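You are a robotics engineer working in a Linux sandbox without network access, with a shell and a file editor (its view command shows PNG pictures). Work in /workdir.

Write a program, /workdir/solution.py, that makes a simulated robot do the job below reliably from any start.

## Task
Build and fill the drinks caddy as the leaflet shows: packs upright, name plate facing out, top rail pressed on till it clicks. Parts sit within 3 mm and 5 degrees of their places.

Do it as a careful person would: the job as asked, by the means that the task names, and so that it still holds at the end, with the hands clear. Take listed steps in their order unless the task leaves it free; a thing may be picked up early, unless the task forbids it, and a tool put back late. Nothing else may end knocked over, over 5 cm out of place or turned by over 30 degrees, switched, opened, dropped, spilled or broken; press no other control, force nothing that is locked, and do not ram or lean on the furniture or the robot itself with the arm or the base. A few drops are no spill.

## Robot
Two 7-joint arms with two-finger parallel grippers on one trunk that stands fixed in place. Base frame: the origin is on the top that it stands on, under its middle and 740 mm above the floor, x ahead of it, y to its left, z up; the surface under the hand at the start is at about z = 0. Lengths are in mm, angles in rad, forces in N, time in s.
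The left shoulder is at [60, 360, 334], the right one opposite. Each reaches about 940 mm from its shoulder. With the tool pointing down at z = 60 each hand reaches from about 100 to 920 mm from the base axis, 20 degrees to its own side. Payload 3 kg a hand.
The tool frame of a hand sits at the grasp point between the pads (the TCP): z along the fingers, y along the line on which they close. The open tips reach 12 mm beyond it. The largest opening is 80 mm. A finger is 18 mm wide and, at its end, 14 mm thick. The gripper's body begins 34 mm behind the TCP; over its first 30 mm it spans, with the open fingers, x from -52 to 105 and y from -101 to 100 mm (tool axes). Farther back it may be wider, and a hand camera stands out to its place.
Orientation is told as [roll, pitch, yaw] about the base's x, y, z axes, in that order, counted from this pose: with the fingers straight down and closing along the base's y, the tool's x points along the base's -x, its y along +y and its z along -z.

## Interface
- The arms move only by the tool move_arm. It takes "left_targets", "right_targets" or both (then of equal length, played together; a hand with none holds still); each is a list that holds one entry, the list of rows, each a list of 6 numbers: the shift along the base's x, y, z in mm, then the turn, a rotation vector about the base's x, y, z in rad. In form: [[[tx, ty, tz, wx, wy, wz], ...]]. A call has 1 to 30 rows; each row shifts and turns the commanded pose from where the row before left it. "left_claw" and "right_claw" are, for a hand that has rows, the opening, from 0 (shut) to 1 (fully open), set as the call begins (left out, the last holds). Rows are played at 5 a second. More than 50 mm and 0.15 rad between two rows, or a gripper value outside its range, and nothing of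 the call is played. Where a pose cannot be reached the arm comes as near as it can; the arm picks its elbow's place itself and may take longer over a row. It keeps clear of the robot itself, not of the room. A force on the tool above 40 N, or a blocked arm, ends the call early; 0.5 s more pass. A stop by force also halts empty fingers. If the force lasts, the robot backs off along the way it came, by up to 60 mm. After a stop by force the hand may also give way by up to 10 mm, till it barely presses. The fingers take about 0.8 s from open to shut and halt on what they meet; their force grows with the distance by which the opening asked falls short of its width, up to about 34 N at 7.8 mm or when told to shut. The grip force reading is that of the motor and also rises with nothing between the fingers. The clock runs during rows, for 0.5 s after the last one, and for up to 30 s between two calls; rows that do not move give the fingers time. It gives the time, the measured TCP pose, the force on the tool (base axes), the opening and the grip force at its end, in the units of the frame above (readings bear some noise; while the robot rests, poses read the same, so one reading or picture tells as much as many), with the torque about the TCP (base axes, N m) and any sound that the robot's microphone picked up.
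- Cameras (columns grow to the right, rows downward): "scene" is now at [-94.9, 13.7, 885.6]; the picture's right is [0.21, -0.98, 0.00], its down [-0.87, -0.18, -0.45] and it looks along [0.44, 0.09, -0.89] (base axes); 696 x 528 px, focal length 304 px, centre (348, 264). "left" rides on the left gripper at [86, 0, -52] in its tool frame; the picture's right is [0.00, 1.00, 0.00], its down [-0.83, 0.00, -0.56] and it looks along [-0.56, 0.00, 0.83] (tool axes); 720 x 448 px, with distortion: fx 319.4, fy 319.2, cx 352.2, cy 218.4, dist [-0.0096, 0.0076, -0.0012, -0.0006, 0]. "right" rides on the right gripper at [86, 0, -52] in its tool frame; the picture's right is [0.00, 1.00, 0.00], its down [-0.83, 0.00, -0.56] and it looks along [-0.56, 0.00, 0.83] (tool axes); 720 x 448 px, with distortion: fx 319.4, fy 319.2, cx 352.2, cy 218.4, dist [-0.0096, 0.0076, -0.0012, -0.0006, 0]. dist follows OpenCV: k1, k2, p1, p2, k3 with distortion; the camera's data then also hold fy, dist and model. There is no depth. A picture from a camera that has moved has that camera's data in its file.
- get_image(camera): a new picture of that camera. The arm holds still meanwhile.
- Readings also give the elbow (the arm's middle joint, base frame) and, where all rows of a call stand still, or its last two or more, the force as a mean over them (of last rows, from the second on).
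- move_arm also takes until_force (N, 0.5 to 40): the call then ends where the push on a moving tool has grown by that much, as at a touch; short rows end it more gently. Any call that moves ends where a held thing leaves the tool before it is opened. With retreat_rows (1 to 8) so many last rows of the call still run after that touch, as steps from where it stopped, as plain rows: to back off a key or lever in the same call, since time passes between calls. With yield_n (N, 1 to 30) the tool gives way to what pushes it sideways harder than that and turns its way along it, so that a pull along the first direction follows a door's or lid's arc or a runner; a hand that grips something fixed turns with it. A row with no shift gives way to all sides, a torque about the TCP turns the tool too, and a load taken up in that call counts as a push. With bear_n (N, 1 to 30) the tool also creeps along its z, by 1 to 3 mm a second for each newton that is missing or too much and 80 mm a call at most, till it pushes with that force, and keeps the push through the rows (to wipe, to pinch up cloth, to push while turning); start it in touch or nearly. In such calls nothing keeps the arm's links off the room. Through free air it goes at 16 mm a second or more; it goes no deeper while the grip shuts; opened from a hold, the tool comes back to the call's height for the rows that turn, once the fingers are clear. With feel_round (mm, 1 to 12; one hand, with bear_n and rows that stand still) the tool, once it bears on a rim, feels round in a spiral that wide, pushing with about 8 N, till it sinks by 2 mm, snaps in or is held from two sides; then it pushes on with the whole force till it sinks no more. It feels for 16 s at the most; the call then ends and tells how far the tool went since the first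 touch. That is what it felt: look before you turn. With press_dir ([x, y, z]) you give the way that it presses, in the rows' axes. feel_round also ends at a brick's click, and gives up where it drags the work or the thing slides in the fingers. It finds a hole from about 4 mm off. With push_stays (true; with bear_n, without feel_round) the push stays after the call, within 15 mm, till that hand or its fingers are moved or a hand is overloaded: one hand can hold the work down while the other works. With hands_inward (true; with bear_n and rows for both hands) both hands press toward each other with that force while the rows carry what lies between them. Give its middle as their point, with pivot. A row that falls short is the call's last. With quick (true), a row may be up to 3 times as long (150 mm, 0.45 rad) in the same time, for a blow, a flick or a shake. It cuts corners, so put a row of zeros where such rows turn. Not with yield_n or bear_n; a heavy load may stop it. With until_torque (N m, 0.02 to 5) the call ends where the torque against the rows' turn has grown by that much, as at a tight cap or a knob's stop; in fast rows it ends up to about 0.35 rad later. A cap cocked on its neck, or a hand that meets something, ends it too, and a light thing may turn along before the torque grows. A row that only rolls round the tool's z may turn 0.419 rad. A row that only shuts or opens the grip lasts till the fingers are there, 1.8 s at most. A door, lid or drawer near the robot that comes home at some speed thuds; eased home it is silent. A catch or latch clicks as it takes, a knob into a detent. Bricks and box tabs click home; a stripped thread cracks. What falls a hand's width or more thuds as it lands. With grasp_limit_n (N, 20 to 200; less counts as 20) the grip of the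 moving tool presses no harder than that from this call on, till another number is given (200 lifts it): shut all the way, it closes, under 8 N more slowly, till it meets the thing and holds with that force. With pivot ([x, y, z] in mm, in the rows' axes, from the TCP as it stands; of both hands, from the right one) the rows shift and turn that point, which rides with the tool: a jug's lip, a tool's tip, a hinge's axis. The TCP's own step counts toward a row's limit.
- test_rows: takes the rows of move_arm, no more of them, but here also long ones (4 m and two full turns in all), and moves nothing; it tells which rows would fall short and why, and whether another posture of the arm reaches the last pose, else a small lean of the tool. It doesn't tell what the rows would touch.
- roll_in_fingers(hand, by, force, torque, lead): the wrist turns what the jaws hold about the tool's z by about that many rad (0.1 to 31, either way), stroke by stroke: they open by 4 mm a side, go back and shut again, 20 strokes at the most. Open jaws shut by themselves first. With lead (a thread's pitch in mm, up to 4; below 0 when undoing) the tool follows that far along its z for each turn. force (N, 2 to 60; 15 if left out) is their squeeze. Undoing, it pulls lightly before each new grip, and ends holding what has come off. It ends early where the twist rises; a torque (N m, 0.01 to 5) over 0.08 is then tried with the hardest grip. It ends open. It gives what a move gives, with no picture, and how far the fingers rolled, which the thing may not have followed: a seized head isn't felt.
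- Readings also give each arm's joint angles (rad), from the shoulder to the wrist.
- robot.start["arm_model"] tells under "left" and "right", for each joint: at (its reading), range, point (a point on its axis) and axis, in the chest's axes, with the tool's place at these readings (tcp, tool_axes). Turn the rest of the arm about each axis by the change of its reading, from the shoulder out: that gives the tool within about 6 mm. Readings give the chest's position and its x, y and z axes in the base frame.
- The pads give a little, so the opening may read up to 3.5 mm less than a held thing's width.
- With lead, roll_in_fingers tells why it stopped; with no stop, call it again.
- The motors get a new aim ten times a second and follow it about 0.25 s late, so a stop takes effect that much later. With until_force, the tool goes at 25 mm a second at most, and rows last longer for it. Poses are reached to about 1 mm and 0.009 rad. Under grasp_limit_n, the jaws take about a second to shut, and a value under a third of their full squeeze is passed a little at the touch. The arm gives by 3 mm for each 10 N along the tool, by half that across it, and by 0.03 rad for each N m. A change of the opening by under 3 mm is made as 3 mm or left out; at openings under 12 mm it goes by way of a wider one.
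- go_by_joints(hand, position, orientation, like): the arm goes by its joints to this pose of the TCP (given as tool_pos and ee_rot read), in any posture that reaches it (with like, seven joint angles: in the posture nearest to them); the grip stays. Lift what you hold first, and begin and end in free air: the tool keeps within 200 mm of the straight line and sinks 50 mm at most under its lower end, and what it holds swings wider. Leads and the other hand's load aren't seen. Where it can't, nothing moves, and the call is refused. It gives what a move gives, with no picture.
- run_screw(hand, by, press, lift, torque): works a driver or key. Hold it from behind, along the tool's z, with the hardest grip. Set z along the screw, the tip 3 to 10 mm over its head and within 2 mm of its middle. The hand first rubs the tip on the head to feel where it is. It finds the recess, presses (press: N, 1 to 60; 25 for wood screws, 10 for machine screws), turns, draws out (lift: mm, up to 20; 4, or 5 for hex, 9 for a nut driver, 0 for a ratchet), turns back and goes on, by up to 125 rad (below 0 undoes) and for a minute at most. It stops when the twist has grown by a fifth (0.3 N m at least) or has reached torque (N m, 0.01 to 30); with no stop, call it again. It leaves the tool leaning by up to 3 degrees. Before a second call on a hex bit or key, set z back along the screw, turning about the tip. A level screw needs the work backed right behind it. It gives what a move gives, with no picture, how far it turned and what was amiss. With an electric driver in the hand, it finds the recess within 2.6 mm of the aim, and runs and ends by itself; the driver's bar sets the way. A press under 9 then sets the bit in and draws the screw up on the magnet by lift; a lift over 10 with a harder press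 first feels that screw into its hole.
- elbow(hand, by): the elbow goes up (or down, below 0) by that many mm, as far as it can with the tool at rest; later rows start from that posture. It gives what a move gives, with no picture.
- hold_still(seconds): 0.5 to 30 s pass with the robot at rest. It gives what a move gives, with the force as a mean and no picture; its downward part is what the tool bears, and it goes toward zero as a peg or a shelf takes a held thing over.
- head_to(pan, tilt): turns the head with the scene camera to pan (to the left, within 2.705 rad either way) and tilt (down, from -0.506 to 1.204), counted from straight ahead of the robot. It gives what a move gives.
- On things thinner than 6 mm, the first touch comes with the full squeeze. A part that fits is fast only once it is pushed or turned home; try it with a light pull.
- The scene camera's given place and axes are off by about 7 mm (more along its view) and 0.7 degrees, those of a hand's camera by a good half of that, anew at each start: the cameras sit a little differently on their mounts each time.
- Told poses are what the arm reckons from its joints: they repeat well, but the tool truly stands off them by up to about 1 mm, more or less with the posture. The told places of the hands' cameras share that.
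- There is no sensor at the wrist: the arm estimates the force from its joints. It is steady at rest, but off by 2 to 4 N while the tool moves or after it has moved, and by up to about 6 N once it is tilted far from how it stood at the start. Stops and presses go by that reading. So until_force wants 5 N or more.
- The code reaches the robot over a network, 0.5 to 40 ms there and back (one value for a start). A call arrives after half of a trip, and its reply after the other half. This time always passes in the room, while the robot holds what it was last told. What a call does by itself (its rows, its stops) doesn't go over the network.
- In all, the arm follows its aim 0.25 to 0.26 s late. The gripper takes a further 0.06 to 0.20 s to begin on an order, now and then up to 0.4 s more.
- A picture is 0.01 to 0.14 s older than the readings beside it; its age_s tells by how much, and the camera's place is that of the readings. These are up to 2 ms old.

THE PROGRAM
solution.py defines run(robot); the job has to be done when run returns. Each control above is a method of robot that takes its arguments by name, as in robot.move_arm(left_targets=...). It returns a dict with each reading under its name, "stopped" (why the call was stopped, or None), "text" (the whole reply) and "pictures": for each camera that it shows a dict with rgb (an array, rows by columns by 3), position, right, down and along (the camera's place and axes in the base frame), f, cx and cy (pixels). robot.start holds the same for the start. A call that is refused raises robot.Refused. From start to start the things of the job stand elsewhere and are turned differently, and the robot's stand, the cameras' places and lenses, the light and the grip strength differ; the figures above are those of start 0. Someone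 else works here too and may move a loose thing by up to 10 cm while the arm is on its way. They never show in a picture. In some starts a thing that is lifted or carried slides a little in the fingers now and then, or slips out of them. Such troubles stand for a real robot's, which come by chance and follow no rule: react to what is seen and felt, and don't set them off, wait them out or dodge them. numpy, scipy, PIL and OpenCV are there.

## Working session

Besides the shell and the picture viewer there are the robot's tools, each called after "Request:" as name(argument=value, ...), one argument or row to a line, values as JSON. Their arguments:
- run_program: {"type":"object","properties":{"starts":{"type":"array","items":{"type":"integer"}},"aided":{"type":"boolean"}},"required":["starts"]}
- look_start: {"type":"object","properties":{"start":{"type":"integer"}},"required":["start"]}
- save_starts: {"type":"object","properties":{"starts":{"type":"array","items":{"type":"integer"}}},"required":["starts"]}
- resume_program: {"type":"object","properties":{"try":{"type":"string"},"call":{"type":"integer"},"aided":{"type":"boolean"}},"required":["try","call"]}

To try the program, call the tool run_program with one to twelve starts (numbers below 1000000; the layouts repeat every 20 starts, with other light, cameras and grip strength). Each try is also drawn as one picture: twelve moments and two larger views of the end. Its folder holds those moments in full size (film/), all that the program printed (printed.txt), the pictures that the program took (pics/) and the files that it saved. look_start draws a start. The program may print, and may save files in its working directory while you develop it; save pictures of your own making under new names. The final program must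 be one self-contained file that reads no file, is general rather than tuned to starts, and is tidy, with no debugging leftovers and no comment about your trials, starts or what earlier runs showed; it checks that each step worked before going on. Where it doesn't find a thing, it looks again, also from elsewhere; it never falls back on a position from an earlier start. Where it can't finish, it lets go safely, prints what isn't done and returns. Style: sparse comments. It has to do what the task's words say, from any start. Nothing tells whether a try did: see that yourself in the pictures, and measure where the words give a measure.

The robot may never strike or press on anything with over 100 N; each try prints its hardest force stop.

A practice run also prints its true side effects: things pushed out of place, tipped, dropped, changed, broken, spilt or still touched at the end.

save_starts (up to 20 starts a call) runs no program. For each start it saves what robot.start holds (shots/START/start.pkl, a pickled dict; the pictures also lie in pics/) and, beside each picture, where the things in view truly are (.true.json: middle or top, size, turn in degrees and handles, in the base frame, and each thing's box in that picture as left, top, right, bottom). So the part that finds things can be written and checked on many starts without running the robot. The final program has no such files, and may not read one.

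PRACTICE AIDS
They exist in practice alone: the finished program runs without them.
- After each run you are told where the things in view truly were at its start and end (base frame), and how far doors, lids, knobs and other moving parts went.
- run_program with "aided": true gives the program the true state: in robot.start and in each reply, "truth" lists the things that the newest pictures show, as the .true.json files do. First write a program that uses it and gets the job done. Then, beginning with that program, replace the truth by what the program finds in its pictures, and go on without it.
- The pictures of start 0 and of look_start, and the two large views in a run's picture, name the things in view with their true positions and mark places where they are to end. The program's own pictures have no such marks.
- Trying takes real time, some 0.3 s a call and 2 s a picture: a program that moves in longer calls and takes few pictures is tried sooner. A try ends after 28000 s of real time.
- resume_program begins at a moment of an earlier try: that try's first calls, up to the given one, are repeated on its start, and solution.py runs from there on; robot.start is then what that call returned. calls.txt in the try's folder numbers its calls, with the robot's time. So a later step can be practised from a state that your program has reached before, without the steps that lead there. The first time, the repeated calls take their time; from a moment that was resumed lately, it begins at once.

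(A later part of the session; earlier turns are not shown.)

```bash
cd /workdir; cat src/c_vision.py src/d_search.py
```

```text
# ---------------------------------------------------------------- fitting shapes to pictures

PIXEL_NOISE, BLUR_NOISE, SURFACE_NOISE = 0.7, 0.5, 0.12
POSE_NOISE = np.array([0.4, 0.4, 0.4, 0.001, 0.001, 0.001])
MOUNT_NOISE = np.array([3, 3, 4, 0.007, 0.007, 0.007])
RESTING = np.array([8, 8, 0.7, 0.003, 0.003, 0.1])
ANYHOW = np.array([8, 8, 6, 0.1, 0.1, 0.1])


def camera_pose(picture):
    axes = np.array([picture[k] for k in ("right", "down", "along")]).T
    return pose(picture["position"], Rotation.from_matrix(axes).as_matrix())


class View:
    """One picture of a hand camera, with the tool's pose when it was taken."""

    def __init__(self, picture, arm):
        self.arm, self.rgb = arm, picture["rgb"].astype(np.float32)
        # The readings tell the tool's place best, the picture's data its axes.
        self.tool = pose(arm.T[:3, 3], camera_pose(picture)[:3, :3] @ arm.mount[:3, :3].T)
        self.told = self.tool @ arm.mount
        self.f = np.array([picture["f"], picture.get("fy", picture["f"])])
        self.centre = np.array([picture["cx"], picture["cy"]])
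        self.dist = np.array(picture.get("dist", np.zeros(5)), float)
        self.size = np.array(self.rgb.shape[1::-1])
        self.fingers = [(Shape(finger_boxes(arm.width) + GROW * (0.5 + arm.doubt)), self.tool)]

    @property
    def camera(self):
        return self.told @ self.arm.mount_error

    def project(self, points):
        c = apply(inv(self.camera), points)
        z = np.maximum(c[..., 2], 1.0)
        x, y = c[..., 0] / z, c[..., 1] / z
        r = np.minimum(x * x + y * y, 3.0)
        k1, k2, p1, p2 = self.dist[:4]
        g = 1 + r * (k1 + r * k2)
        uv = np.stack([x * g + 2 * p1 * x * y + p2 * (r + 2 * x * x),
                       y * g + 2 * p2 * x * y + p1 * (r + 2 * y * y)], -1)
        return np.where(c[..., 2:] > 10, uv * self.f + self.centre, -1e3)

    def sample(self, uv):
        grid = uv.reshape(len(uv), -1, 2).astype(np.float32)
        return cv2.remap(self.rgb, grid, None, cv2.INTER_LINEAR, borderMode=cv2.BORDER_REPLICATE).reshape(uv.shape[:-1] + (3,))

    def frames(self, uv):
        return ((uv > 4) & (uv < self.size - 5)).all(-1)

    def open_at(self, uv):
        """Which pixels show something else than the fingers."""
        free = np.ones(self.rgb.shape[:2], np.uint8)
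        for low, high in self.fingers[0][0].boxes + GROW:
            corners = self.project(apply(self.tool, np.where(CORNERS > 0, high, low)))
            cv2.fillConvexPoly(free, cv2.convexHull(corners.astype(np.int32)), 0)
        column, row = np.moveaxis(np.clip(uv, 0, self.size - 1).astype(int), -1, 0)
        return free[row, column] * self.frames(uv)

    def sees(self, points, screens=()):
        """Which points lie in the picture and behind neither the fingers nor a (shape, pose) of screens."""
        ok = self.frames(self.project(points))
        for shape, T in [*self.fingers, *screens]:
            back = inv(T)
            ok[ok] = ~hidden(apply(back, self.camera[:3, 3]), apply(back, points[ok]), shape.boxes - GROW * 0.6)
        return ok


class Edges:
    """Contrast profiles across the visible edges of a shape, in one view."""
    STEP = 0.5

    def __init__(self, view, shape, T, reach, screens=()):
        R, camera = T[:3, :3], view.camera
        e = shape.outline(apply(inv(T), camera[:3, 3]))
        a, b = apply(T, e[:, :3]), apply(T, e[:, 3:6])
        ray = camera[:3, 3] - (a + b) / 2
        ray /= norm(ray)[:, None]
        facing = np.stack([(ray * (e[:, k:k + 3] @ R.T)).sum(1) for k in (6, 9)], 1)
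        along = view.project(b) - view.project(a)
        ok = (facing.max(1) > 0.05) & (norm(along) > 2.5)
        ok &= view.sees(np.vstack([a, b]), [(shape, T), *screens]).reshape(2, -1).all(0)
        self.view, self.index, self.count = view, np.flatnonzero(ok), ok.sum()
        if not self.count:
            return
        e, a, b, along, facing = e[ok], a[ok], b[ok], along[ok], facing[ok]
        self.points, self.weight = (a + b) / 2, np.minimum(norm(along), 20) / 20
        runs = np.abs(e[:, 3:6] - e[:, :3]).argmax(1)
        totals = np.bincount(runs, self.weight)
        self.share = self.weight * np.minimum(np.sqrt(totals.max() / totals[runs]), 4)
        normal = along[:, ::-1] * (1, -1) / norm(along)[:, None]
        c = apply(inv(camera), self.points)
        slope = normal * view.f / c[:, 2:]
        self.slope = np.c_[slope, -(slope * c[:, :2]).sum(1) / c[:, 2]] @ camera[:3, :3].T

        self.half = int(reach / self.STEP) + 2
        offsets = np.arange(-self.half - 2, self.half + 3) * self.STEP
        spots = view.project(a[:, None] + (b - a)[:, None] * np.linspace(0.05, 0.95, 9)[:, None])
        colour = view.sample(spots[:, :, None] + normal[:, None, None] * offsets[:, None]).mean(1)
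        change = (colour[:, 4:] + colour[:, 3:-1] - colour[:, 1:-3] - colour[:, :-4]) / 3
        change /= colour.mean(2, keepdims=True).mean(1, keepdims=True) + 12
        grey = change.mean(2)
        tint = norm(change - grey[..., None])
        outward = np.array([(self.slope * (e[:, k:k + 3] @ R.T)).sum(1) for k in (6, 9)])
        self.outward, self.bulge = np.sign(outward).mean(0), outward.sum(0)
        sign = (-e[:, 12] * np.sign(outward[1]) * (facing[:, 0] > 0.05))[:, None]
        grey = np.where(sign == 0, grey, np.maximum(grey * sign, 0))
        self.contrast = np.hypot(grey, np.where(sign == 0, 1.0, 0.5) * tint)
        self.response = self.contrast ** 2 / (self.contrast ** 2 + 0.04 ** 2)
        self.crest = self.response * (self.contrast / (cv2.dilate(self.contrast, np.ones((1, 9))) + 1e-6)) ** 2

    def jacobian(self, origin):
        return np.c_[self.slope, np.cross(self.points - origin, self.slope)]

    def score(self, origin, twists, slack):
        """Summed edge evidence, within slack pixels, with the shape moved by each twist."""
        crest = cv2.GaussianBlur(cv2.dilate(self.crest, np.ones((1, 2 * int(slack) + 1))), (0, 1), slack + 0.3)
        k = np.rint(twists @ self.jacobian(origin).T / self.STEP).astype(int)
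        return crest[np.arange(self.count), np.clip(k + self.half, 0, 2 * self.half)] @ self.share

    def match(self, spread):
        """Offset in pixels to the likeliest contrast peak of each edge, and that peak's response."""
        c = self.contrast
        at = np.arange(1 - self.half, self.half) * self.STEP
        peak = (c[:, 1:-1] >= c[:, :-2]) & (c[:, 1:-1] > c[:, 2:])
        merit = peak * np.sqrt(c[:, 1:-1]) * np.exp(-0.5 * (at / spread) ** 2)
        k, rows = merit.argmax(1), np.arange(self.count)
        lo, mid, hi = c[rows, k], c[rows, k + 1], c[rows, k + 2]
        fine = np.clip(0.5 * (lo - hi) / np.minimum(lo - 2 * mid + hi, -1e-9), -0.5, 0.5)
        return at[k] + fine * self.STEP, self.response[rows, k + 1] * peak[rows, k]

    def equations(self, origin, spread):
        """Normal equations for the shape's twist about origin, allowing for a blurred outline and the told pose's error."""
        offset, response = self.match(spread)
        w = np.sqrt(self.weight * self.share) * response * np.maximum(1 - (offset / (2 * spread)) ** 2, 0) ** 2 / PIXEL_NOISE ** 2
        J = self.jacobian(origin)
        N, noise = np.c_[J, self.outward, self.bulge], np.r_[POSE_NOISE, BLUR_NOISE, SURFACE_NOISE]
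        shared = (J.T * w) @ N @ np.linalg.inv((N.T * w) @ N + np.diag(noise ** -2.0))
        K = (J.T - shared @ N.T) * w
        return K @ J, K @ offset


def edges_in(views, shape, T, reach, screens=()):
    return [edges for edges in (Edges(view, shape, T, reach, screens) for view in views) if edges.count > 2]


def support(views, shape, T, screens=(), swell=0):
    """The share of the shape's visible edges that the pictures bear out, with its outline up to swell steps off."""
    found, total = edges_in(views, shape, T, 3, screens), 0
    for e in found:
        crest = cv2.dilate(e.crest, np.ones((1, 3)))
        total += max(crest[np.arange(e.count), e.half + (k * e.outward).astype(int)] @ e.share for k in range(-swell, swell + 1))
    return total / (sum(e.share.sum() for e in found) + 1.5)


def snap(views, shape, T, spans, screens=(), axes=np.eye(3)):
    """T moved to where the edges agree best, within spans (a twist's six limits, in axes)."""
    spans, turn = np.array(spans, float), np.kron(np.eye(2), axes)
    found = edges_in(views, shape, T, 0, screens)
    if not found:
        return T
    pace = np.abs(np.vstack([edges.jacobian(T[:3, 3]) for edges in found]) @ turn)
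    found = edges_in(views, shape, T, np.percentile(pace @ spans, 90) + 3, screens)
    pace = np.percentile(pace, 95, axis=0)
    slack = 0.8
    while np.prod(2 * np.ceil(spans * pace / slack) + 1) > 4000:
        slack *= 1.15
    counts = np.ceil(spans * pace / slack)
    cell, best = spans / np.maximum(counts, 1), np.zeros((1, 6))
    while True:
        grid = np.stack(np.meshgrid(*[np.arange(-n, n + 1) for n in counts]), -1).reshape(-1, 6)
        twists = np.unique((best[:, None] + grid * cell).reshape(-1, 6).round(6), axis=0)
        score = sum(edges.score(T[:3, 3], twists @ turn.T, slack) for edges in found)
        score *= 1 - 0.04 * norm(twists / (spans + 1e-9)) ** 2
        best = twists[np.argsort(-score)[:max(8, 2000 // 3 ** np.count_nonzero(spans))]]
        if slack < 1:
            return nudged(T, turn @ best[0])
        slack, cell, counts = slack / 2, cell / 2, np.minimum(counts, 1)


def fit(views, shape, T, sigmas=RESTING, screens=(), spreads=(2, 1.3, 1), prior=None, axes=np.eye(3)):
    """The pose that suits the edges best; sigmas (in axes) tell how far it may lie from the prior."""
    prior = T if prior is None else prior
    turn = np.kron(np.eye(2), axes)
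    stiffness = turn @ np.diag(np.asarray(sigmas) ** -2.0) @ turn.T
    for spread in spreads:
        H, g = stiffness.copy(), stiffness @ gap(T, prior)
        for edges in edges_in(views, shape, T, 2 * spread + 1, screens):
            h, pull = edges.equations(T[:3, 3], spread)
            H, g = H + h, g + pull
        T = nudged(T, np.linalg.solve(H, g))
    return T


def calibrate(arm, views, thing):
    """Finds how the hand's camera truly sits, together with the pose of a resting thing."""
    shape, prior = thing.shape, thing.T
    stiffness = np.r_[MOUNT_NOISE, RESTING] ** -2.0
    for spans in ((16, 16, 12, 0, 0, 0.04), (7, 7, 5, 0, 0, 0.02), (4, 4, 3, 0, 0, 0.01), None, None, None):
        H, g = np.diag(stiffness), stiffness * np.r_[gap(arm.mount_error, np.eye(4)), gap(thing.T, prior)]
        for view in views:
            T = thing.T
            if spans:
                T = fit([view], shape, snap([view], shape, T, spans), (5, 5, 5, 0.01, 0.01, 0.02))
            if support([view], shape, T) < 0.45:
                continue
            h, pull = Edges(view, shape, T, 3).equations(T[:3, 3], 1)
            R, arm_of_turn = view.camera[:3, :3], T[:3, 3] - view.camera[:3, 3]
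            A = np.c_[-np.kron(np.eye(2), R), np.eye(6)]
            A[:3, 3:6] = -np.cross(R.T, arm_of_turn).T
            H, g = H + A.T @ h @ A, g + A.T @ (pull + h @ gap(thing.T, T))
        step = np.linalg.solve(H, g)
        arm.mount_error = arm.mount_error @ pose(step[:3], rot(step[3:6]))
        thing.T = nudged(thing.T, step[6:])


def pad_offset(views, width):
    """Where the middle between the pads shows in the tool's axes. The mean of the views blurs all else away."""
    blend, pads = copy.copy(views[0]), pads_shape(width)
    blend.rgb, blend.fingers = np.mean([view.rgb for view in views], 0), []
    T = fit([blend], pads, snap([blend], pads, blend.tool, (3, 3, 3, 0, 0, 0)), (3, 3, 3, 0.002, 0.002, 0.002))
    return (inv(blend.tool) @ T)[:3, 3] * (support([blend], pads, T) > 0.5)


# ---------------------------------------------------------------- searching the pictures

DIRECTIONS = 24


def ridges(rgb):
    """For each direction, counted from down the rows, how clearly an edge runs that way at each pixel."""
    image = cv2.GaussianBlur(np.log(rgb + 12), (0, 0), 0.7)
    gx, gy = (cv2.Sobel(image, cv2.CV_32F, *order) / 8 for order in ((0, 1), (1, 0)))
    xx, xy, yy = (cv2.blur((a * b).mean(2), (2, 2)) for a, b in ((gx, gx), (gx, gy), (gy, gy)))
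    scale = 1 / (0.5 * (xx + yy) + 0.5 * cv2.dilate(xx + yy, np.ones((3, 3))) + 0.03 ** 2)
    return [np.maximum(((yy - xx) * float(np.cos(angle)) - 2 * xy * float(np.sin(angle))) * scale, 0) ** 2
            for angle in np.arange(DIRECTIONS) * 2 * PI / DIRECTIONS]


class Level:
    """What the views agree to see in one level plane: edge strength by direction, on a grid."""

    def __init__(self, views, z, region, step, blur=3):
        self.z, self.step = z, step
        self.xs, self.ys = (np.arange(lo, hi, step) for lo, hi in region)
        grid = np.stack(np.meshgrid(self.xs, self.ys, [z], indexing="ij"), -1)[:, :, 0]
        self.strength, count = np.zeros((DIRECTIONS,) + grid.shape[:2], np.float32), np.float32(0.7)
        for view in views:
            uv = view.project(grid)
            seen = cv2.erode(view.open_at(uv), np.ones((3, 3)))
            self.strength += [cv2.dilate(ridge * seen, np.ones((blur, blur))) for ridge in ridges(view.sample(uv))]
            count = count + seen
        self.strength /= count

    def match(self, lines, yaws):
        """For each grid point, how well an outline (rows of middle and direction) fits there at best, and its yaw."""
        lengthwise = np.abs(lines[:, 2 + np.abs(lines[:, 2:]).sum(0).argmax()]) > 0.5
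        weights = np.where(lengthwise, 0.7 / lengthwise.sum(), 0.3 / (~lengthwise).sum()).astype(np.float32)
        pad = int(norm(lines[:, :2]).max() / self.step) + 2
        padded = np.pad(self.strength, ((0, 0), (pad, pad), (pad, pad)))
        rows, columns = self.strength.shape[1:]
        best, turned = np.zeros((2, rows, columns), np.float32)
        for yaw in yaws:
            R = rot(EZ * yaw)[:2, :2]
            offsets = np.rint(lines[:, :2] @ R.T / self.step).astype(int) + pad
            kinds = np.rint((np.arctan2(lines[:, 3], lines[:, 2]) + yaw) / PI * DIRECTIONS).astype(int)
            score = np.zeros_like(best)
            for (i, j), k, weight in zip(offsets, kinds % DIRECTIONS, weights):
                score += weight * padded[k, i:i + rows, j:j + columns]
            turned[score > best] = yaw
            best = np.maximum(best, score)
        return best, turned

    def peaks(self, score, turned, count, half):
        """The best places, at most two within each outline of these half sizes."""
        size = 2 * int(4 / self.step) + 1
        i, j = np.nonzero((score >= cv2.dilate(score, np.ones((size, size)))) & (score > 0))
        found = []
        for k in np.argsort(-score[i, j])[:30 * count]:
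            T = flat(self.xs[i[k]], self.ys[j[k]], self.z, turned[i[k], j[k]])
            if sum((np.abs(apply(inv(other), T[:3, 3])[:2]) < half + 4).all() for other in found) < 2:
                found.append(T)
            if len(found) == count:
                break
        return found


def top_outline(shape, R=np.eye(3)):
    """For a shape resting with axes R: the edges of its upper face, and the heights of that face and of its foot."""
    a, b = shape.edges[:, :3] @ R.T, shape.edges[:, 3:6] @ R.T
    middle = (shape.lo + shape.hi) / 2 @ R.T
    level = np.abs(a[:, 2] - b[:, 2]) < 0.1
    top = a[level, 2].max()
    upper = level & (a[:, 2] > top - 0.5)
    lines = np.c_[((a + b) / 2 - middle)[upper, :2], ((b - a) / norm(b - a)[:, None])[upper, :2]]
    return lines, pose((-middle[0], -middle[1], -top), R), top - (np.array([shape.lo, shape.hi]) @ R[2]).min()


def candidates(views, shape, floor, region, count, R=np.eye(3), step=1.5, yaws=(0, PI), blur=3):
    """Poses where the shape may rest on the floor height, the likeliest first."""
    lines, below, height = top_outline(shape, R)
    reach = norm(lines[:, :2]).max()
    level = Level(views, floor + height, np.array(region) + (-reach, reach), step, blur)
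    score, turned = level.match(lines[::len(lines) // 80 + 1], np.arange(*yaws, blur * step / reach))
    return [T @ below for T in level.peaks(score, turned, count, np.abs(lines[:, :2]).max(0))]


def likeness(view, strength, edges, poses):
    """For each pose, the summed strength along the edges that face the camera, and their number."""
    R, ray = poses[:, :3, :3].transpose(0, 2, 1), poses[:, None, :3, 3] - view.camera[:3, 3]
    a, b = (edges[:, k:k + 3] @ R + poses[:, None, :3, 3] for k in (0, 3))
    eye = -ray @ poses[:, :3, :3]
    facing = np.minimum(*(((edges[:, :3] - eye) * edges[:, k:k + 3]).sum(2) for k in (6, 9))) < 0
    a, b = view.project(a), view.project(b)
    kind = np.rint(np.arctan2(*np.moveaxis(b - a, -1, 0)) / PI * DIRECTIONS).astype(int) % DIRECTIONS
    column, row = np.moveaxis(np.clip((a + b) / 2, 0, view.size - 1).astype(int), -1, 0)
    value = strength[kind, row, column] * (facing & view.frames((a + b) / 2))
    return np.array([value.sum(1), (value != 0).sum(1)])


def hunt(views, shape, poses, sway, count):
    """The poses that suit the edges best, found by letting the better of many stray in their own axes, less in each round."""
    random, middle = np.random.default_rng(0), pose((shape.lo + shape.hi) / 2)
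    found = [np.array(ridges(view.rgb)) for view in views]
    for slack in (6, 4, 3, 2, 1):
        edges, total = shape.edges[::len(shape.edges) // (40 + 240 // slack) + 1], 0
        for view, strength in zip(views, found):
            strength = np.array([cv2.blur(cv2.dilate(ridge, np.ones((slack + 1,) * 2)), (slack,) * 2) for ridge in strength])
            strength -= np.array([cv2.blur(ridge, (41, 41)) for ridge in strength]) + 0.05
            total += np.hstack([likeness(view, strength, edges, poses[k:k + 2000]) for k in range(0, len(poses), 2000)])
        poses = distinct(shape, poses[np.argsort(-total[0] / np.sqrt(total[1] + 10))[:3000]], 100 if slack > 1 else count)
        if slack > 1:
            twists = random.normal(size=(100, len(poses), 6)) * sway * slack / 6
            twists[0] = 0
            poses = (poses @ twisted(middle, twists) @ inv(middle)).reshape(-1, 4, 4)
    return poses


def distinct(shape, poses, count, apart=4.0):
    """The first poses that each put the shape's corners somewhere else."""
    corners = np.where(CORNERS > 0, shape.hi, shape.lo) @ poses[:, :3, :3].transpose(0, 2, 1) + poses[:, None, :3, 3]
    kept, left = [], np.ones(len(poses), bool)
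    while left.any() and len(kept) < count:
        kept.append(left.argmax())
        left &= norm(corners - corners[kept[-1]]).max(1) > apart
    return poses[kept]


def overlaps(shape, T, others, by=2.0):
    return any(separation(solids(shape.boxes, T), solids(other.boxes, at), 1) < -by for other, at in others)


def polish(views, shape, T, screens, may_lean):
    """The pose near T that the pictures bear out best, after its support."""
    T = fit(views, shape, snap(views, shape, T, (3, 3, 1.5, 0, 0, 0.02), screens), RESTING, screens)
    score = support(views, shape, T, screens)
    if may_lean and score > 0.35:
        turn = 18 / np.max(shape.hi - shape.lo)
        leant = fit(views, shape, snap(views, shape, T, (3, 3, 3, turn, turn, turn), screens), ANYHOW, screens)
        if support(views, shape, leant, screens) > score + 0.05:
            return support(views, shape, leant, screens), leant
    return score, T


def search(views, shape, region, count, floors, rests, screens):
    """Up to count poses where the pictures show the shape, apart from the screens and each other, after their supports."""
    rough = [fit(views, shape, T, spreads=(3, 2, 1.3, 1)) for floor in floors for R in rests
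             for T in candidates(views, shape, floor, region, 2 * count + 2, R)]
    solid = [screen for screen in screens if screen[0] is not BASE]
    kept = []
    for T in sorted(rough, key=lambda T: -support(views, shape, T)):
        if len(kept) < count and not overlaps(shape, T, solid + kept):
            kept.append((shape, T))
    found = [polish(views, shape, T, [*screens, *kept[:k], *kept[k + 1:]], len(rests) > 1) for k, (_, T) in enumerate(kept)]
    found.sort(key=lambda item: -item[0])
    return [(score, T) for k, (score, T) in enumerate(found)
            if not overlaps(shape, T, [*screens, *((shape, better) for _, better in found[:k])], 3)]


def segments(view):
    """The straight edges of a picture, as the rays to their two ends."""
    grey = np.log(view.rgb.mean(2) / 12 + 1) * 82
    ends = cv2.createLineSegmentDetector().detect(grey.astype(np.uint8))[0].reshape(-1, 2, 2)
    ends = ends[norm(ends[:, 1] - ends[:, 0]) > 12]
    return np.insert((ends - view.centre) / view.f, 2, 1, axis=2) @ view.camera[:3, :3].T


def straight_edges(views):
    """The ends of edges in space, the clearest first: for each edge of a picture, the one that all views bear out best."""
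    cameras, found, merits = [(view.camera[:3, 3], segments(view)) for view in views], [], []
    strengths = [np.array([cv2.dilate(ridge, np.ones((2, 2))) for ridge in ridges(view.rgb)]) for view in views]
    for a, rays in cameras:
        b = np.vstack([np.tile(b, (len(theirs), 1)) for b, theirs in cameras if b is not a])
        theirs = np.vstack([theirs for b, theirs in cameras if b is not a])
        normals = np.cross(theirs[:, 0], theirs[:, 1])
        ends = a + np.moveaxis((normals * (b - a)).sum(1) / (rays @ normals.T), 2, 1)[..., None] * rays[:, None]
        middles = ends.mean(2) - b
        between = (np.cross(theirs[:, 0], middles) * np.cross(middles, theirs[:, 1])).sum(2) > 0
        ok, merit = between & ((ends[..., 2] > -4) & (ends[..., 2] < 160)).all(2), np.zeros(between.shape)
        for view, strength in zip(views, strengths):
            uv = view.project(np.linspace(ends[ok, 0], ends[ok, 1], 9))
            kind = np.rint(np.arctan2(*(uv[-1] - uv[0]).T) / PI * DIRECTIONS).astype(int) % DIRECTIONS
            column, row = np.moveaxis(np.clip(uv, 0, view.size - 1).astype(int), -1, 0)
            merit[ok] += np.sqrt(strength[kind, row, column] * view.open_at(uv)).mean(0) ** 2
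        found.append(ends[np.arange(len(ends)), merit.argmax(1)])
        merits.append(merit.max(1))
    found = np.vstack(found)
    return found[np.argsort(-np.hstack(merits) ** 2 * np.sqrt(np.minimum(norm(found[:, 1] - found[:, 0]), 60)))]


def unexplained(edges, region, known, count):
    """The first edges in a region that differ from each other and belong to none of the known solids."""
    lo, hi = np.array([*region, (2.5, 130)]).T
    edges, kept = edges[((edges > lo) & (edges < hi)).all((1, 2))], []
    while len(edges) and len(kept) < count:
        dots = solids(np.repeat(np.linspace(*edges[0], 3)[:, None], 2, 1), np.eye(4))
        if separations(dots, known, 5).max() > 2:
            kept.append(edges[0])
        edges = edges[np.minimum(norm(edges - edges[0]).max(1), norm(edges - edges[0, ::-1]).max(1)) > 8]
    return kept


def poses_along(shape, a, b):
    """The poses above the table that put one of the shape's long edges on the line from a to b."""
    lo, hi = body_of(shape)
    k, length = (hi - lo).argmax(), norm(b - a)
    axis, corners = np.eye(3)[k], np.where(CORNERS > 0, hi, lo)
    starts = [corner + axis * slide for corner in corners[CORNERS[:, k] <= 0] for slide in np.arange(-3, hi[k] - lo[k] - length + 7, 4)]
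    line_up = Rotation.align_vectors([b - a], [axis])[0].as_matrix()
    rolled = np.array([pose(a, line_up @ rot(axis * roll)) for roll in np.arange(0, 2 * PI, 0.15)])
    poses = (rolled[:, None] @ np.reshape([pose(-start) for start in starts], (-1, 4, 4))).reshape(-1, 4, 4)
    return poses[(poses[:, 2, :3] @ corners.T).min(1) + poses[:, 2, 3] > -2.5]


def search_fallen(views, shape, region, screens, floors):
    """Poses, at any slant, where the pictures show the shape apart from the screens, after their supports."""
    known = np.vstack([solids(other.boxes, T) for other, T in screens + floors])
    poses = [poses_along(shape, *ends) for ends in unexplained(straight_edges(views), region, known, 25)]
    if not sum(map(len, poses)):
        return []
    lo, hi = body_of(shape)
    sway = np.r_[2.5, 2.5, 2.5, 4 / np.maximum(norm((hi - lo) * (1 - np.eye(3))), 40)]
    found = []
    for T in hunt(views, shape, np.vstack(poses), sway, 20):
        if not overlaps(shape, T, [screen for screen in screens if screen[0] is not BASE] + floors, 4):
            T = fit(views, shape, T, ANYHOW, screens, (3, 2, 1.3, 1, 1))
            found.append((support(views, shape, T, screens), T))
    return sorted(found, key=lambda item: -item[0])


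def patches(views, shape, T, axis, side, screens):
    """One face of a block as each view shows it: colours at about 2 mm, which of them are seen, and how squarely."""
    half = (shape.hi - shape.lo) / 2
    spans = [np.linspace(2 - h, h - 2, int(h)) for h in np.delete(half, axis)]
    grid = np.insert(np.stack(np.meshgrid(*spans, indexing="ij"), -1), axis, side * half[axis], -1)
    points = apply(T, grid + shape.lo + half)
    for view in views:
        ray = view.camera[:3, 3] - points.mean((0, 1))
        facing = side * ray @ T[:3, axis] / norm(ray)
        if facing > 0.25:
            seen = view.sees(points.reshape(-1, 3), screens).reshape(points.shape[:2])
            if seen.mean() > 0.3:
                yield view.sample(view.project(points)), seen, facing


def tint_of(views, T, screens):
    """A pack's colour, as the logarithms of red and of blue over green."""
    total, weight = np.zeros(2), 1e-6
    for axis, side in itertools.product(range(3), (-1, 1)):
        for rgb, seen, facing in patches(views, PACK, T, axis, side, screens):
            w = facing ** 2 * np.sqrt(seen.sum())
            total += w * np.median(np.log((rgb[seen][:, [0, 2]] + 5) / (rgb[seen][:, 1:2] + 5)), 0)
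            weight += w
    return total / weight


def uprightness(views, T, screens):
    """Above 0 where the cup that is printed on a pack's wide faces lies in the half that T takes for the lower."""
    votes = []
    for side in (-1, 1):
        for rgb, seen, facing in patches(views, PACK, T, 1, side, screens):
            if seen[3:-3, 14:27].mean() > 0.9:
                grey = np.log(rgb.mean(2) + 8)
                ink = np.abs(grey[9:14].mean(0) - (grey[:2].mean(0) + grey[-2:].mean(0)) / 2)
                lower, upper = ink[13:18].mean(), ink[-18:-13].mean()
                votes.append(facing * (lower - upper) / (lower + upper + 0.1))
    return sum(votes)


def lettering(views, T, side, screens):
    """How strongly one face of the name plate is printed, or None if no view shows it."""
    marks = []
    for rgb, seen, _ in patches(views, PLATE, T, 1, side, screens):
        if seen[5:-5, 6:13].mean() > 0.8:
            marks.append(np.abs(np.diff(np.log(rgb.mean(2) + 8), axis=0))[5:-5, 6:13].mean())
    return max(marks, default=None)
```

```bash
cd /workdir; cat src/e_arm.py src/f_cell.py
```

```text
# ---------------------------------------------------------------- arms

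DOWN = np.diag([-1.0, 1.0, -1.0])
STILL = [0.0] * 6


def pointing(yaw, tilt=0.0):
    """Tool axes; a tilt above 0 leans the wrist away from the camera's side."""
    return rot(EZ * yaw) @ rot(EY * tilt) @ DOWN


class Arm:
    def __init__(self, robot, side):
        self.robot, self.side = robot, side
        start, model = robot.start, robot.start["arm_model"][side]
        chest = pose(start["chest position"], np.array(start["chest axes"]).T)
        self.zero, self.limits = np.array(model["at"]), np.array(model["range"])
        self.points, self.axes = apply(chest, model["point"]), np.array(model["axis"]) @ chest[:3, :3].T
        self.axes /= norm(self.axes)[:, None]
        self.zero_tool = chest @ pose(model["tcp"], np.array(model["tool_axes"]).T)
        self.shoulder = self.points[0]
        # Out of the way, with the upper arm nearly upright: there the elbow can be turned back from any posture.
        self.berth = self.forward(np.array([[0.75 * np.sign(self.shoulder[1] * self.axes[0, 2]), 0.1, 0, 2.1, 0, PI - 2.2, 0]]))[0][0]
        self.clicks, self.pads = 0, np.eye(4)
        self.read(start)
        self.aim, self.opening = self.T, self.width
        self.mount = inv(self.T) @ camera_pose(start["pictures"][side])
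        self.mount_error, self.doubt = np.eye(4), 6.0
        self.held = self.grasp = self.span = None

    def read(self, reply):
        side = self.side
        axes = Rotation.from_euler("xyz", reply[side + "_ee_rot"]).as_matrix() @ DOWN
        self.T = pose(reply[side + "_tool_pos"], axes) @ self.pads
        self.q, self.width = np.array(reply[side + "_joint angles"]), reply[side + "_width"]
        self.force, self.stopped, self.text = np.array(reply[side + "_force"]), reply["stopped"], reply["text"]
        self.clicks += "click" in self.text or "snap" in self.text

    def call(self, control, **arguments):
        try:
            reply = getattr(self.robot, control)(**arguments)
        except self.robot.Refused as refusal:
            raise Trouble("the %s arm refused: %s" % (self.side, refusal))
        if control != "get_image":
            self.read(reply)
        return reply

    def recentre(self, offset):
        """Moves the tool frame to where the pads truly are."""
        step = pose(offset)
        self.pads, self.T, self.aim, self.mount = self.pads @ step, self.T @ step, self.aim @ step, inv(step) @ self.mount

    def forward(self, q):
        """Tool poses, and each joint's point and axis, for rows of joint angles."""
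        R, t = np.tile(np.eye(3), (len(q), 1, 1)), np.zeros((len(q), 3))
        points, axes = np.empty((2, len(q), 7, 3))
        for i in range(7):
            points[:, i], axes[:, i] = R @ self.points[i] + t, R @ self.axes[i]
            R = R @ Rotation.from_rotvec(np.outer(q[:, i] - self.zero[i], self.axes[i])).as_matrix()
            t = points[:, i] - R @ self.points[i]
        T = np.tile(np.eye(4), (len(q), 1, 1))
        T[:, :3, :3], T[:, :3, 3] = R, t
        return T @ self.zero_tool, points, axes

    def solve(self, q, targets):
        """The joint angles near q that give the tool poses with the third joint left as it is, and which of them do."""
        for _ in range(25):
            T, points, axes = self.forward(q)
            error = np.c_[(targets[:, :3, 3] - T[:, :3, 3]) / 300,
                          rotvec(targets[:, :3, :3] @ T[:, :3, :3].transpose(0, 2, 1))]
            J = np.concatenate([np.cross(axes, T[:, None, :3, 3] - points) / 300, axes], 2)
            J[:, 2] = 0
            step = (J @ np.linalg.solve(J.transpose(0, 2, 1) @ J + 1e-3 * np.eye(6), error[..., None]))[..., 0]
            q = q + step / np.maximum(1, np.abs(step).max(1, keepdims=True) / 0.35)
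            if np.abs(step).max() < 1e-5:
                break
        return q, norm(error) < 2e-3

    def postures(self, targets):
        """Joint angles with the elbow straight up for each tool pose, and how awkward each is (over 10: out of reach)."""
        targets = np.reshape(targets, (-1, 4, 4))
        wrist = targets[:, :3, 3] - 210 * targets[:, :3, 2] - self.shoulder
        q = np.tile([0.0, 0.35, 0.0, 2.0, 0.0, 0.8, 0.0], (len(targets), 1))
        q[:, 0] = np.arctan2(wrist[:, 1], wrist[:, 0]) * self.axes[0, 2]
        turn = self.forward(q)[0][:, :3, :3].transpose(0, 2, 1) @ targets[:, :3, :3]
        q[:, 6] = np.arctan2(turn[:, 1, 0] - turn[:, 0, 1], turn[:, 0, 0] + turn[:, 1, 1])
        q[:, 6] *= np.sign(self.axes[6] @ self.zero_tool[:3, 2])
        q, solved = self.solve(q, targets)
        _, points, axes = self.forward(q)
        middle = self.limits.mean(1)
        q = middle + wrap(q - middle)
        wrists = np.stack([wrist + self.shoulder, points[:, 4]], 1)
        apart = norm(wrists[..., :2] - self.shoulder[:2] * (1, -1)).min(1)
        slack = np.c_[q - self.limits[:, 0], self.limits[:, 1] - q, (q[:, 3] - 0.55) / 2, (apart - 285) / 200,
                      norm(np.cross(axes[:, 4], axes[:, 6])) - 0.05]
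        # By leaning its elbow the robot folds a little closer than the upright one allows, most with a straight wrist.
        slack[:, 10] = 2 * (slack[:, 10] + 0.04 + 0.05 * np.cos(q[:, 4]) ** 2)
        cost = (np.maximum(1 - slack / 0.35, 0) ** 2).sum(1) * 3 + 0.2 * q[:, 4] ** 2
        return q, np.where(solved & (slack.min(1) > 0.05), cost, 100)

    def rows(self, rows, opening=None, **options):
        """Plays rows of shifts and turns; tells whether something stopped them."""
        if opening is not None:
            self.opening = min(opening, 80)
            options[self.side + "_claw"] = float(self.opening / 80)
        for first in range(0, len(rows), 30):
            path = list(itertools.accumulate(np.array(rows[first:first + 30]), nudged, initial=self.aim))
            told = np.array(path) @ inv(self.pads)
            steps = [gap(a, b).round(6).tolist() for a, b in zip(told, told[1:])]
            self.call("move_arm", **{self.side + "_targets": [steps]}, **options)
            self.aim = path[-1]
            if self.stopped or "out of reach" in self.text:
                self.aim, self.stopped = self.T, self.stopped or "out of reach"
            elif norm(gap(path[0], self.aim)[:3]) > 60 and norm(self.force) < 8:
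                # A stop leaves the commanded pose in doubt; long free moves show where it is.
                self.aim = nudged(self.aim, 0.4 * gap(self.aim, self.T))
            if self.held and self.width < self.span - min(4, 0.7 * self.span):
                thing, self.held = self.held, None
                thing.T, thing.lost = self.T @ inv(self.grasp), True
                raise Trouble("it slipped out of the fingers")
            if self.stopped:
                return True
        return False

    def follow(self, poses, opening=None, rest=0, **options):
        rows = [gap(a, b) for a, b in zip([self.aim, *poses], poses)]
        return self.rows(rows + [STILL] * rest, opening, **options)

    def shift(self, by, step=45.0, opening=None, rest=0, **options):
        return self.follow(line(self.aim, shifted(self.aim, by), step), opening, rest, **options)

    @property
    def twisted(self):
        return abs(self.q[2]) > 1.3

    def swivel(self, share):
        """Joint angles that undo this share of the elbow's drift, and how far the tool strays on the way there."""
        turn = share * self.q[2]
        q, solved = self.solve(self.q[None] + (turn, 0, -turn, 0, 0, 0, 0), self.forward(self.q[None])[0])
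        way = self.forward(np.linspace(self.q, q[0], 9))[0][:, :3, 3]
        within = ((q > self.limits[:, 0]) & (q < self.limits[:, 1] - 0.02)).all()
        return q[0], norm(way - way[0]).max() if solved[0] and within else np.inf

    def take_posture(self, q):
        told = self.aim @ inv(self.pads)
        self.call("go_by_joints", hand=self.side, position=told[:3, 3].tolist(), like=q.tolist(),
                  orientation=Rotation.from_matrix(told[:3, :3] @ DOWN).as_euler("xyz").tolist())
        self.rows([STILL])

    def bulk(self, poses):
        """The solids of the hand, as it is and as it is told to open, and of its load at these tool poses."""
        load = [solids(self.held.shape.boxes, np.array(poses) @ inv(self.grasp))] if self.held else []
        return [hand(poses, self.width), hand(poses, self.opening), *load]

    def outward(self, T):
        away = (T[:3, 3] - self.shoulder) * (1, 1, 0)
        return away / norm(away)

    def arrived(self, T):
        error = gap(self.T, T)
        return norm(error[:3]) < 5 and norm(error[3:]) < 0.04

    def sweep(self, q, poses):
        """Rows' poses from one pose to another, along the path that turning the joints evenly gives."""
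        def reached(shares):
            return self.forward(q[0] + np.outer(shares, q[1] - q[0]))[0]

        shares = np.linspace(0, 1, 41)
        dense = reached(shares)
        steps = np.maximum(norm(np.diff(dense[:, :3, 3], axis=0)) / 44,
                           norm(rotvec(dense[1:, :3, :3] @ dense[:-1, :3, :3].transpose(0, 2, 1))) / 0.135)
        length = np.r_[0, np.cumsum(steps)]
        shares = np.r_[np.interp(np.linspace(0, length[-1], int(length[-1]) + 2)[1:-1], length, shares), 1]
        before, after = gap(dense[0], poses[0]), gap(dense[-1], poses[1])
        path = [nudged(T, before + s * (after - before)) for T, s in zip(reached(shares), shares)]
        return [T for a, b in zip([poses[0], *path], path) for T in line(a, b, 49, 0.148)]

    def viewpoint(self, at, distance, yaw, tilt):
        """The tool pose that aims the camera at a point."""
        R = pointing(yaw, tilt)
        return pose(np.asarray(at, float) - R @ (distance * self.mount[:3, 2] + self.mount[:3, 3]), R)

    def look(self):
        return View(self.call("get_image", camera=self.side)["pictures"][self.side], self)


# ---------------------------------------------------------------- moving about the table

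HOVER = 40.0
MEETING_PLACES = ((560, -190, 200), (480, -90, 230), (400, 0, 270))


class Cell:
    """The two arms, what is known to stand round them, and safe ways between poses."""

    def __init__(self, robot):
        self.robot = robot
        self.arms = {side: Arm(robot, side) for side in ("left", "right")}
        self.things, self.parked = [], set()
        unknown = Shape([box((100, 600), (-520, 660), (0, 105))])
        envelope = Shape([box((-330, 330), (-2, 2), (0, 300))])
        self.outlines = [Thing("parts", unknown, np.eye(4)), Thing("leaflet", envelope, leaning(LEAFLET_X, 180))]

    def other(self, arm):
        return self.arms["left" if arm.side == "right" else "right"]

    def obstacles(self, skip=(), floor=True):
        held = [arm.held for arm in self.arms.values()]
        rows = [solids(thing.boxes, thing.T) for thing in self.things + self.outlines
                if thing not in skip and thing not in held and not thing.lost]
        return np.vstack([solids(ROOM if floor else ROOM[1:], np.eye(4))] + rows)

    def clearance(self, arm, poses, alone=False):
        """The gap that the hand and its load leave at each of these tool poses."""
        other, obstacles = self.other(arm), self.obstacles()
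        if not alone and other.side not in self.parked:
            obstacles = np.vstack([obstacles, *other.bulk([other.T])])
        return np.min([separations(part, obstacles, 55).reshape(len(poses), -1).min(1) for part in arm.bulk(poses)], 0)

    def exits(self, arm, T):
        """A few poses near T with much room, to which the straight way is no tighter than T is."""
        twists = np.random.default_rng(0).normal((0, 0, 30, 0, 0, 0), (22, 22, 18, 0.1, 0.1, 0.1), (200, 6))
        room = np.array([self.clearance(arm, twisted(T, twists * share)) for share in (0, 0.25, 0.5, 0.75, 1)])
        merit = room[-1] - 100 * (room.min(0) < room[0] - 1.5) - arm.postures(twisted(T, twists))[1]
        return list(twisted(T, twists[np.argsort(-merit)[:2]]))

    def waypoints(self, arm, ends, cramped):
        """The two ends, then poses above them and high between them, with their joint angles."""
        exits = [U for T in ends for U in self.exits(arm, T)] if cramped else []
        raised = exits + [shifted(T, EZ * by + arm.outward(T) * out) for T in ends + exits
                          for by, out in ((30, 0), (70, 0), (120, 0), (170, 0), (50, 50), (120, 80)) if T[2, 3] + by < 330]
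        q, cost = arm.postures(ends + raised)
        q[0] = q[0] if cost[0] < 10 else arm.q
        if cost[1] > 10:
            raise Trouble("the place is out of the %s hand's reach" % arm.side)
        upright = arm.postures([pose(arm.shoulder * (1, 1, 0) + (reach, 0, z), DOWN)
                                for reach in (380, 480, 600) for z in (210, 300)])[0]
        high = np.array([[turn, *bent[1:6], roll] for bent in upright for roll in q[:2, 6]
                         for turn in np.linspace(q[0, 0], q[1, 0], 4)])
        kept = [k for k in range(len(q)) if k < 2 or cost[k] < 10]
        return np.array([*np.array(ends + raised)[kept], *arm.forward(high)[0]]), np.vstack([q[kept], high])

    def route(self, arm, target):
        for margin, cramped in ((50, False), (22, False), (8, False), (8, True), (3, True))[not arm.held:]:
            path = self.shortest(arm, *self.waypoints(arm, [arm.aim, target], cramped), margin)
            if path:
                return path
        raise Trouble("the %s hand has no clear way" % arm.side)

    def shortest(self, arm, poses, q, margin):
        """The shortest way between the first two poses that keeps clear of everything, by more the farther it is from them."""
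        def clear(path):
            away = np.maximum(norm(np.array(path)[:, None, :2, 3] - poses[:2, :2, 3]) - 5, 0)
            return self.clearance(arm, path) >= np.minimum((room - 2 + margin / 100 * away).min(1), margin)

        room, legs = self.clearance(arm, poses[:2]), {}
        length = norm(poses[:, None, :3, 3] - poses[:, :3, 3]) / 60 + np.abs(q[:, None] - q).max(2) / 0.2 + 2
        length += 60 * np.maximum(q[:, 3] - 2.93, 0)
        length[:, ~clear(poses)] = 0
        while True:
            previous = dijkstra(length, indices=0, return_predecessors=True)[1]
            if previous[1] < 0:
                return None
            way = [1]
            while way[0]:
                way.insert(0, previous[way[0]])
            for a, b in zip(way, way[1:]):
                if (a, b) not in legs:
                    path = legs[a, b] = arm.sweep(q[[a, b]], poses[[a, b]])
                    length[a, b] *= clear([T for A, B in zip([poses[a], *path], path) for T in line(A, B, 20, 0.08)]).all()
            if all(length[a, b] for a, b in zip(way, way[1:])):
                return [T for a, b in zip(way, way[1:]) for T in [*legs[a, b], poses[b]]]

    def travel(self, arm, target, opening=None):
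        other = self.other(arm)
        if other.side not in self.parked and not other.held:
            self.park(other)
        self.parked.discard(arm.side)
        self.go(arm, target, opening, 1)

    def go(self, arm, target, opening=None, rest=0):
        arm.opening = arm.opening if opening is None else opening
        for _ in range(3):
            if arm.twisted and target is not arm.berth:
                self.go(arm, arm.berth, opening)
            arm.follow(self.route(arm, target), opening, rest)
            if arm.arrived(target):
                return self.straighten(arm)
            if arm.stopped == "out of reach":
                self.unfold(arm)
            elif arm.stopped:
                raise Trouble("the %s hand met something" % arm.side)
            arm.aim = arm.T
        raise Trouble("the %s hand fell short" % arm.side)

    def straighten(self, arm):
        """Brings an elbow that has drifted aside back upright, in steps where the tool would stray too far."""
        if arm.twisted:
            arm.call("elbow", hand=arm.side, by=200)
        for _ in range(3):
            before = abs(arm.q[2])
            for share in (1, 0.5, 0.3) if before > 0.4 else ():
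                q, stray = arm.swivel(share)
                if stray < (80 if arm.arrived(arm.berth) else 0.6 * self.clearance(arm, [arm.T])[0]):
                    arm.take_posture(q)
                    break
            if abs(arm.q[2]) > before - 0.1:
                return

    def unfold(self, arm):
        """Frees an arm that has leant its elbow too far."""
        way = line(arm.T, shifted(arm.T, 45 * arm.outward(arm.T) + 10 * EZ), 15)
        if self.clearance(arm, way).min() > 5:
            arm.follow(way)
        arm.call("elbow", hand=arm.side, by=200)

    def park(self, arm):
        self.go(arm, arm.berth)
        self.parked.add(arm.side)

    def view(self, arm, T):
        self.travel(arm, T, None if arm.held else 80)
        return arm.look()

    def usable(self, arm, poses, margin=25.0, awkward=3.0):
        """Those of the poses that the arm reaches with room to spare, the easiest first."""
        cost, room = arm.postures(poses)[1], self.clearance(arm, poses, not self.other(arm).held)
        return [poses[k] for k in np.argsort(cost) if cost[k] < awkward and room[k] > margin]

    def meeting(self, first, relative, penalties):
        """A pose in free air for one hand from which the other reaches one of the relative poses, and which one."""
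        second, inward = self.other(first), -np.sign(first.shoulder[1])
        options = [(pose(at, rot(EX * inward * lean) @ rot(-EY * out) @ pointing(roll * PI / 6)), 0.5 * k)
                   for k, at in enumerate(MEETING_PLACES) for lean in (0.1, 0.45, 0.8, 1.15, 1.45)
                   for out in (-0.2, 0.25, 0.7) for roll in range(12)]
        poses, cost = (np.array(column) for column in zip(*options))
        cost += first.postures(poses)[1] + 100 * (self.clearance(first, poses, True) < 25)
        theirs = poses[:, None] @ np.array(relative)
        i, j = np.nonzero((cost < 5)[:, None] & (theirs[..., 2, 2] < 0.15) & (inward * theirs[..., 1, 2] < 0.05))
        total = cost[i] + np.array(penalties)[j] + 2 * np.maximum(theirs[i, j, 2, 2] + 0.4, 0)
        i, j, total = (column[np.argsort(total)[:1500]] for column in (i, j, total))
        if len(i):
            total += np.maximum(*(second.postures(theirs[i, j] @ pose(-EZ * back))[1] for back in (0, HOVER)))
        for k in np.argsort(total)[:50]:
            if total[k] < 30 and self.clearance(second, theirs[i[k], j[k]][None], True)[0] > 25:
                return poses[i[k]], j[k]
        return None, None

    def varied(self, arm, poses, count):
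        """A few usable poses that differ most in their axes, in an order that is quick to visit."""
        poses = self.usable(arm, poses)
        chosen = poses[:1]
        while len(chosen) < min(count, len(poses)):
            chosen.append(max(poses, key=lambda T: min(norm(gap(T, other)[3:]) for other in chosen)))
        rolls = arm.postures(chosen)[0][:, 6] if chosen else []
        chosen = [chosen[k] for k in np.argsort(rolls)]
        return chosen[::-1] if chosen and arm.q[6] > np.mean(rolls) else chosen


def leaning(x, y):
    return flat(x, y, 5, -PI / 2) @ pose(R=rot(-EX * LEAFLET_LEAN))
```

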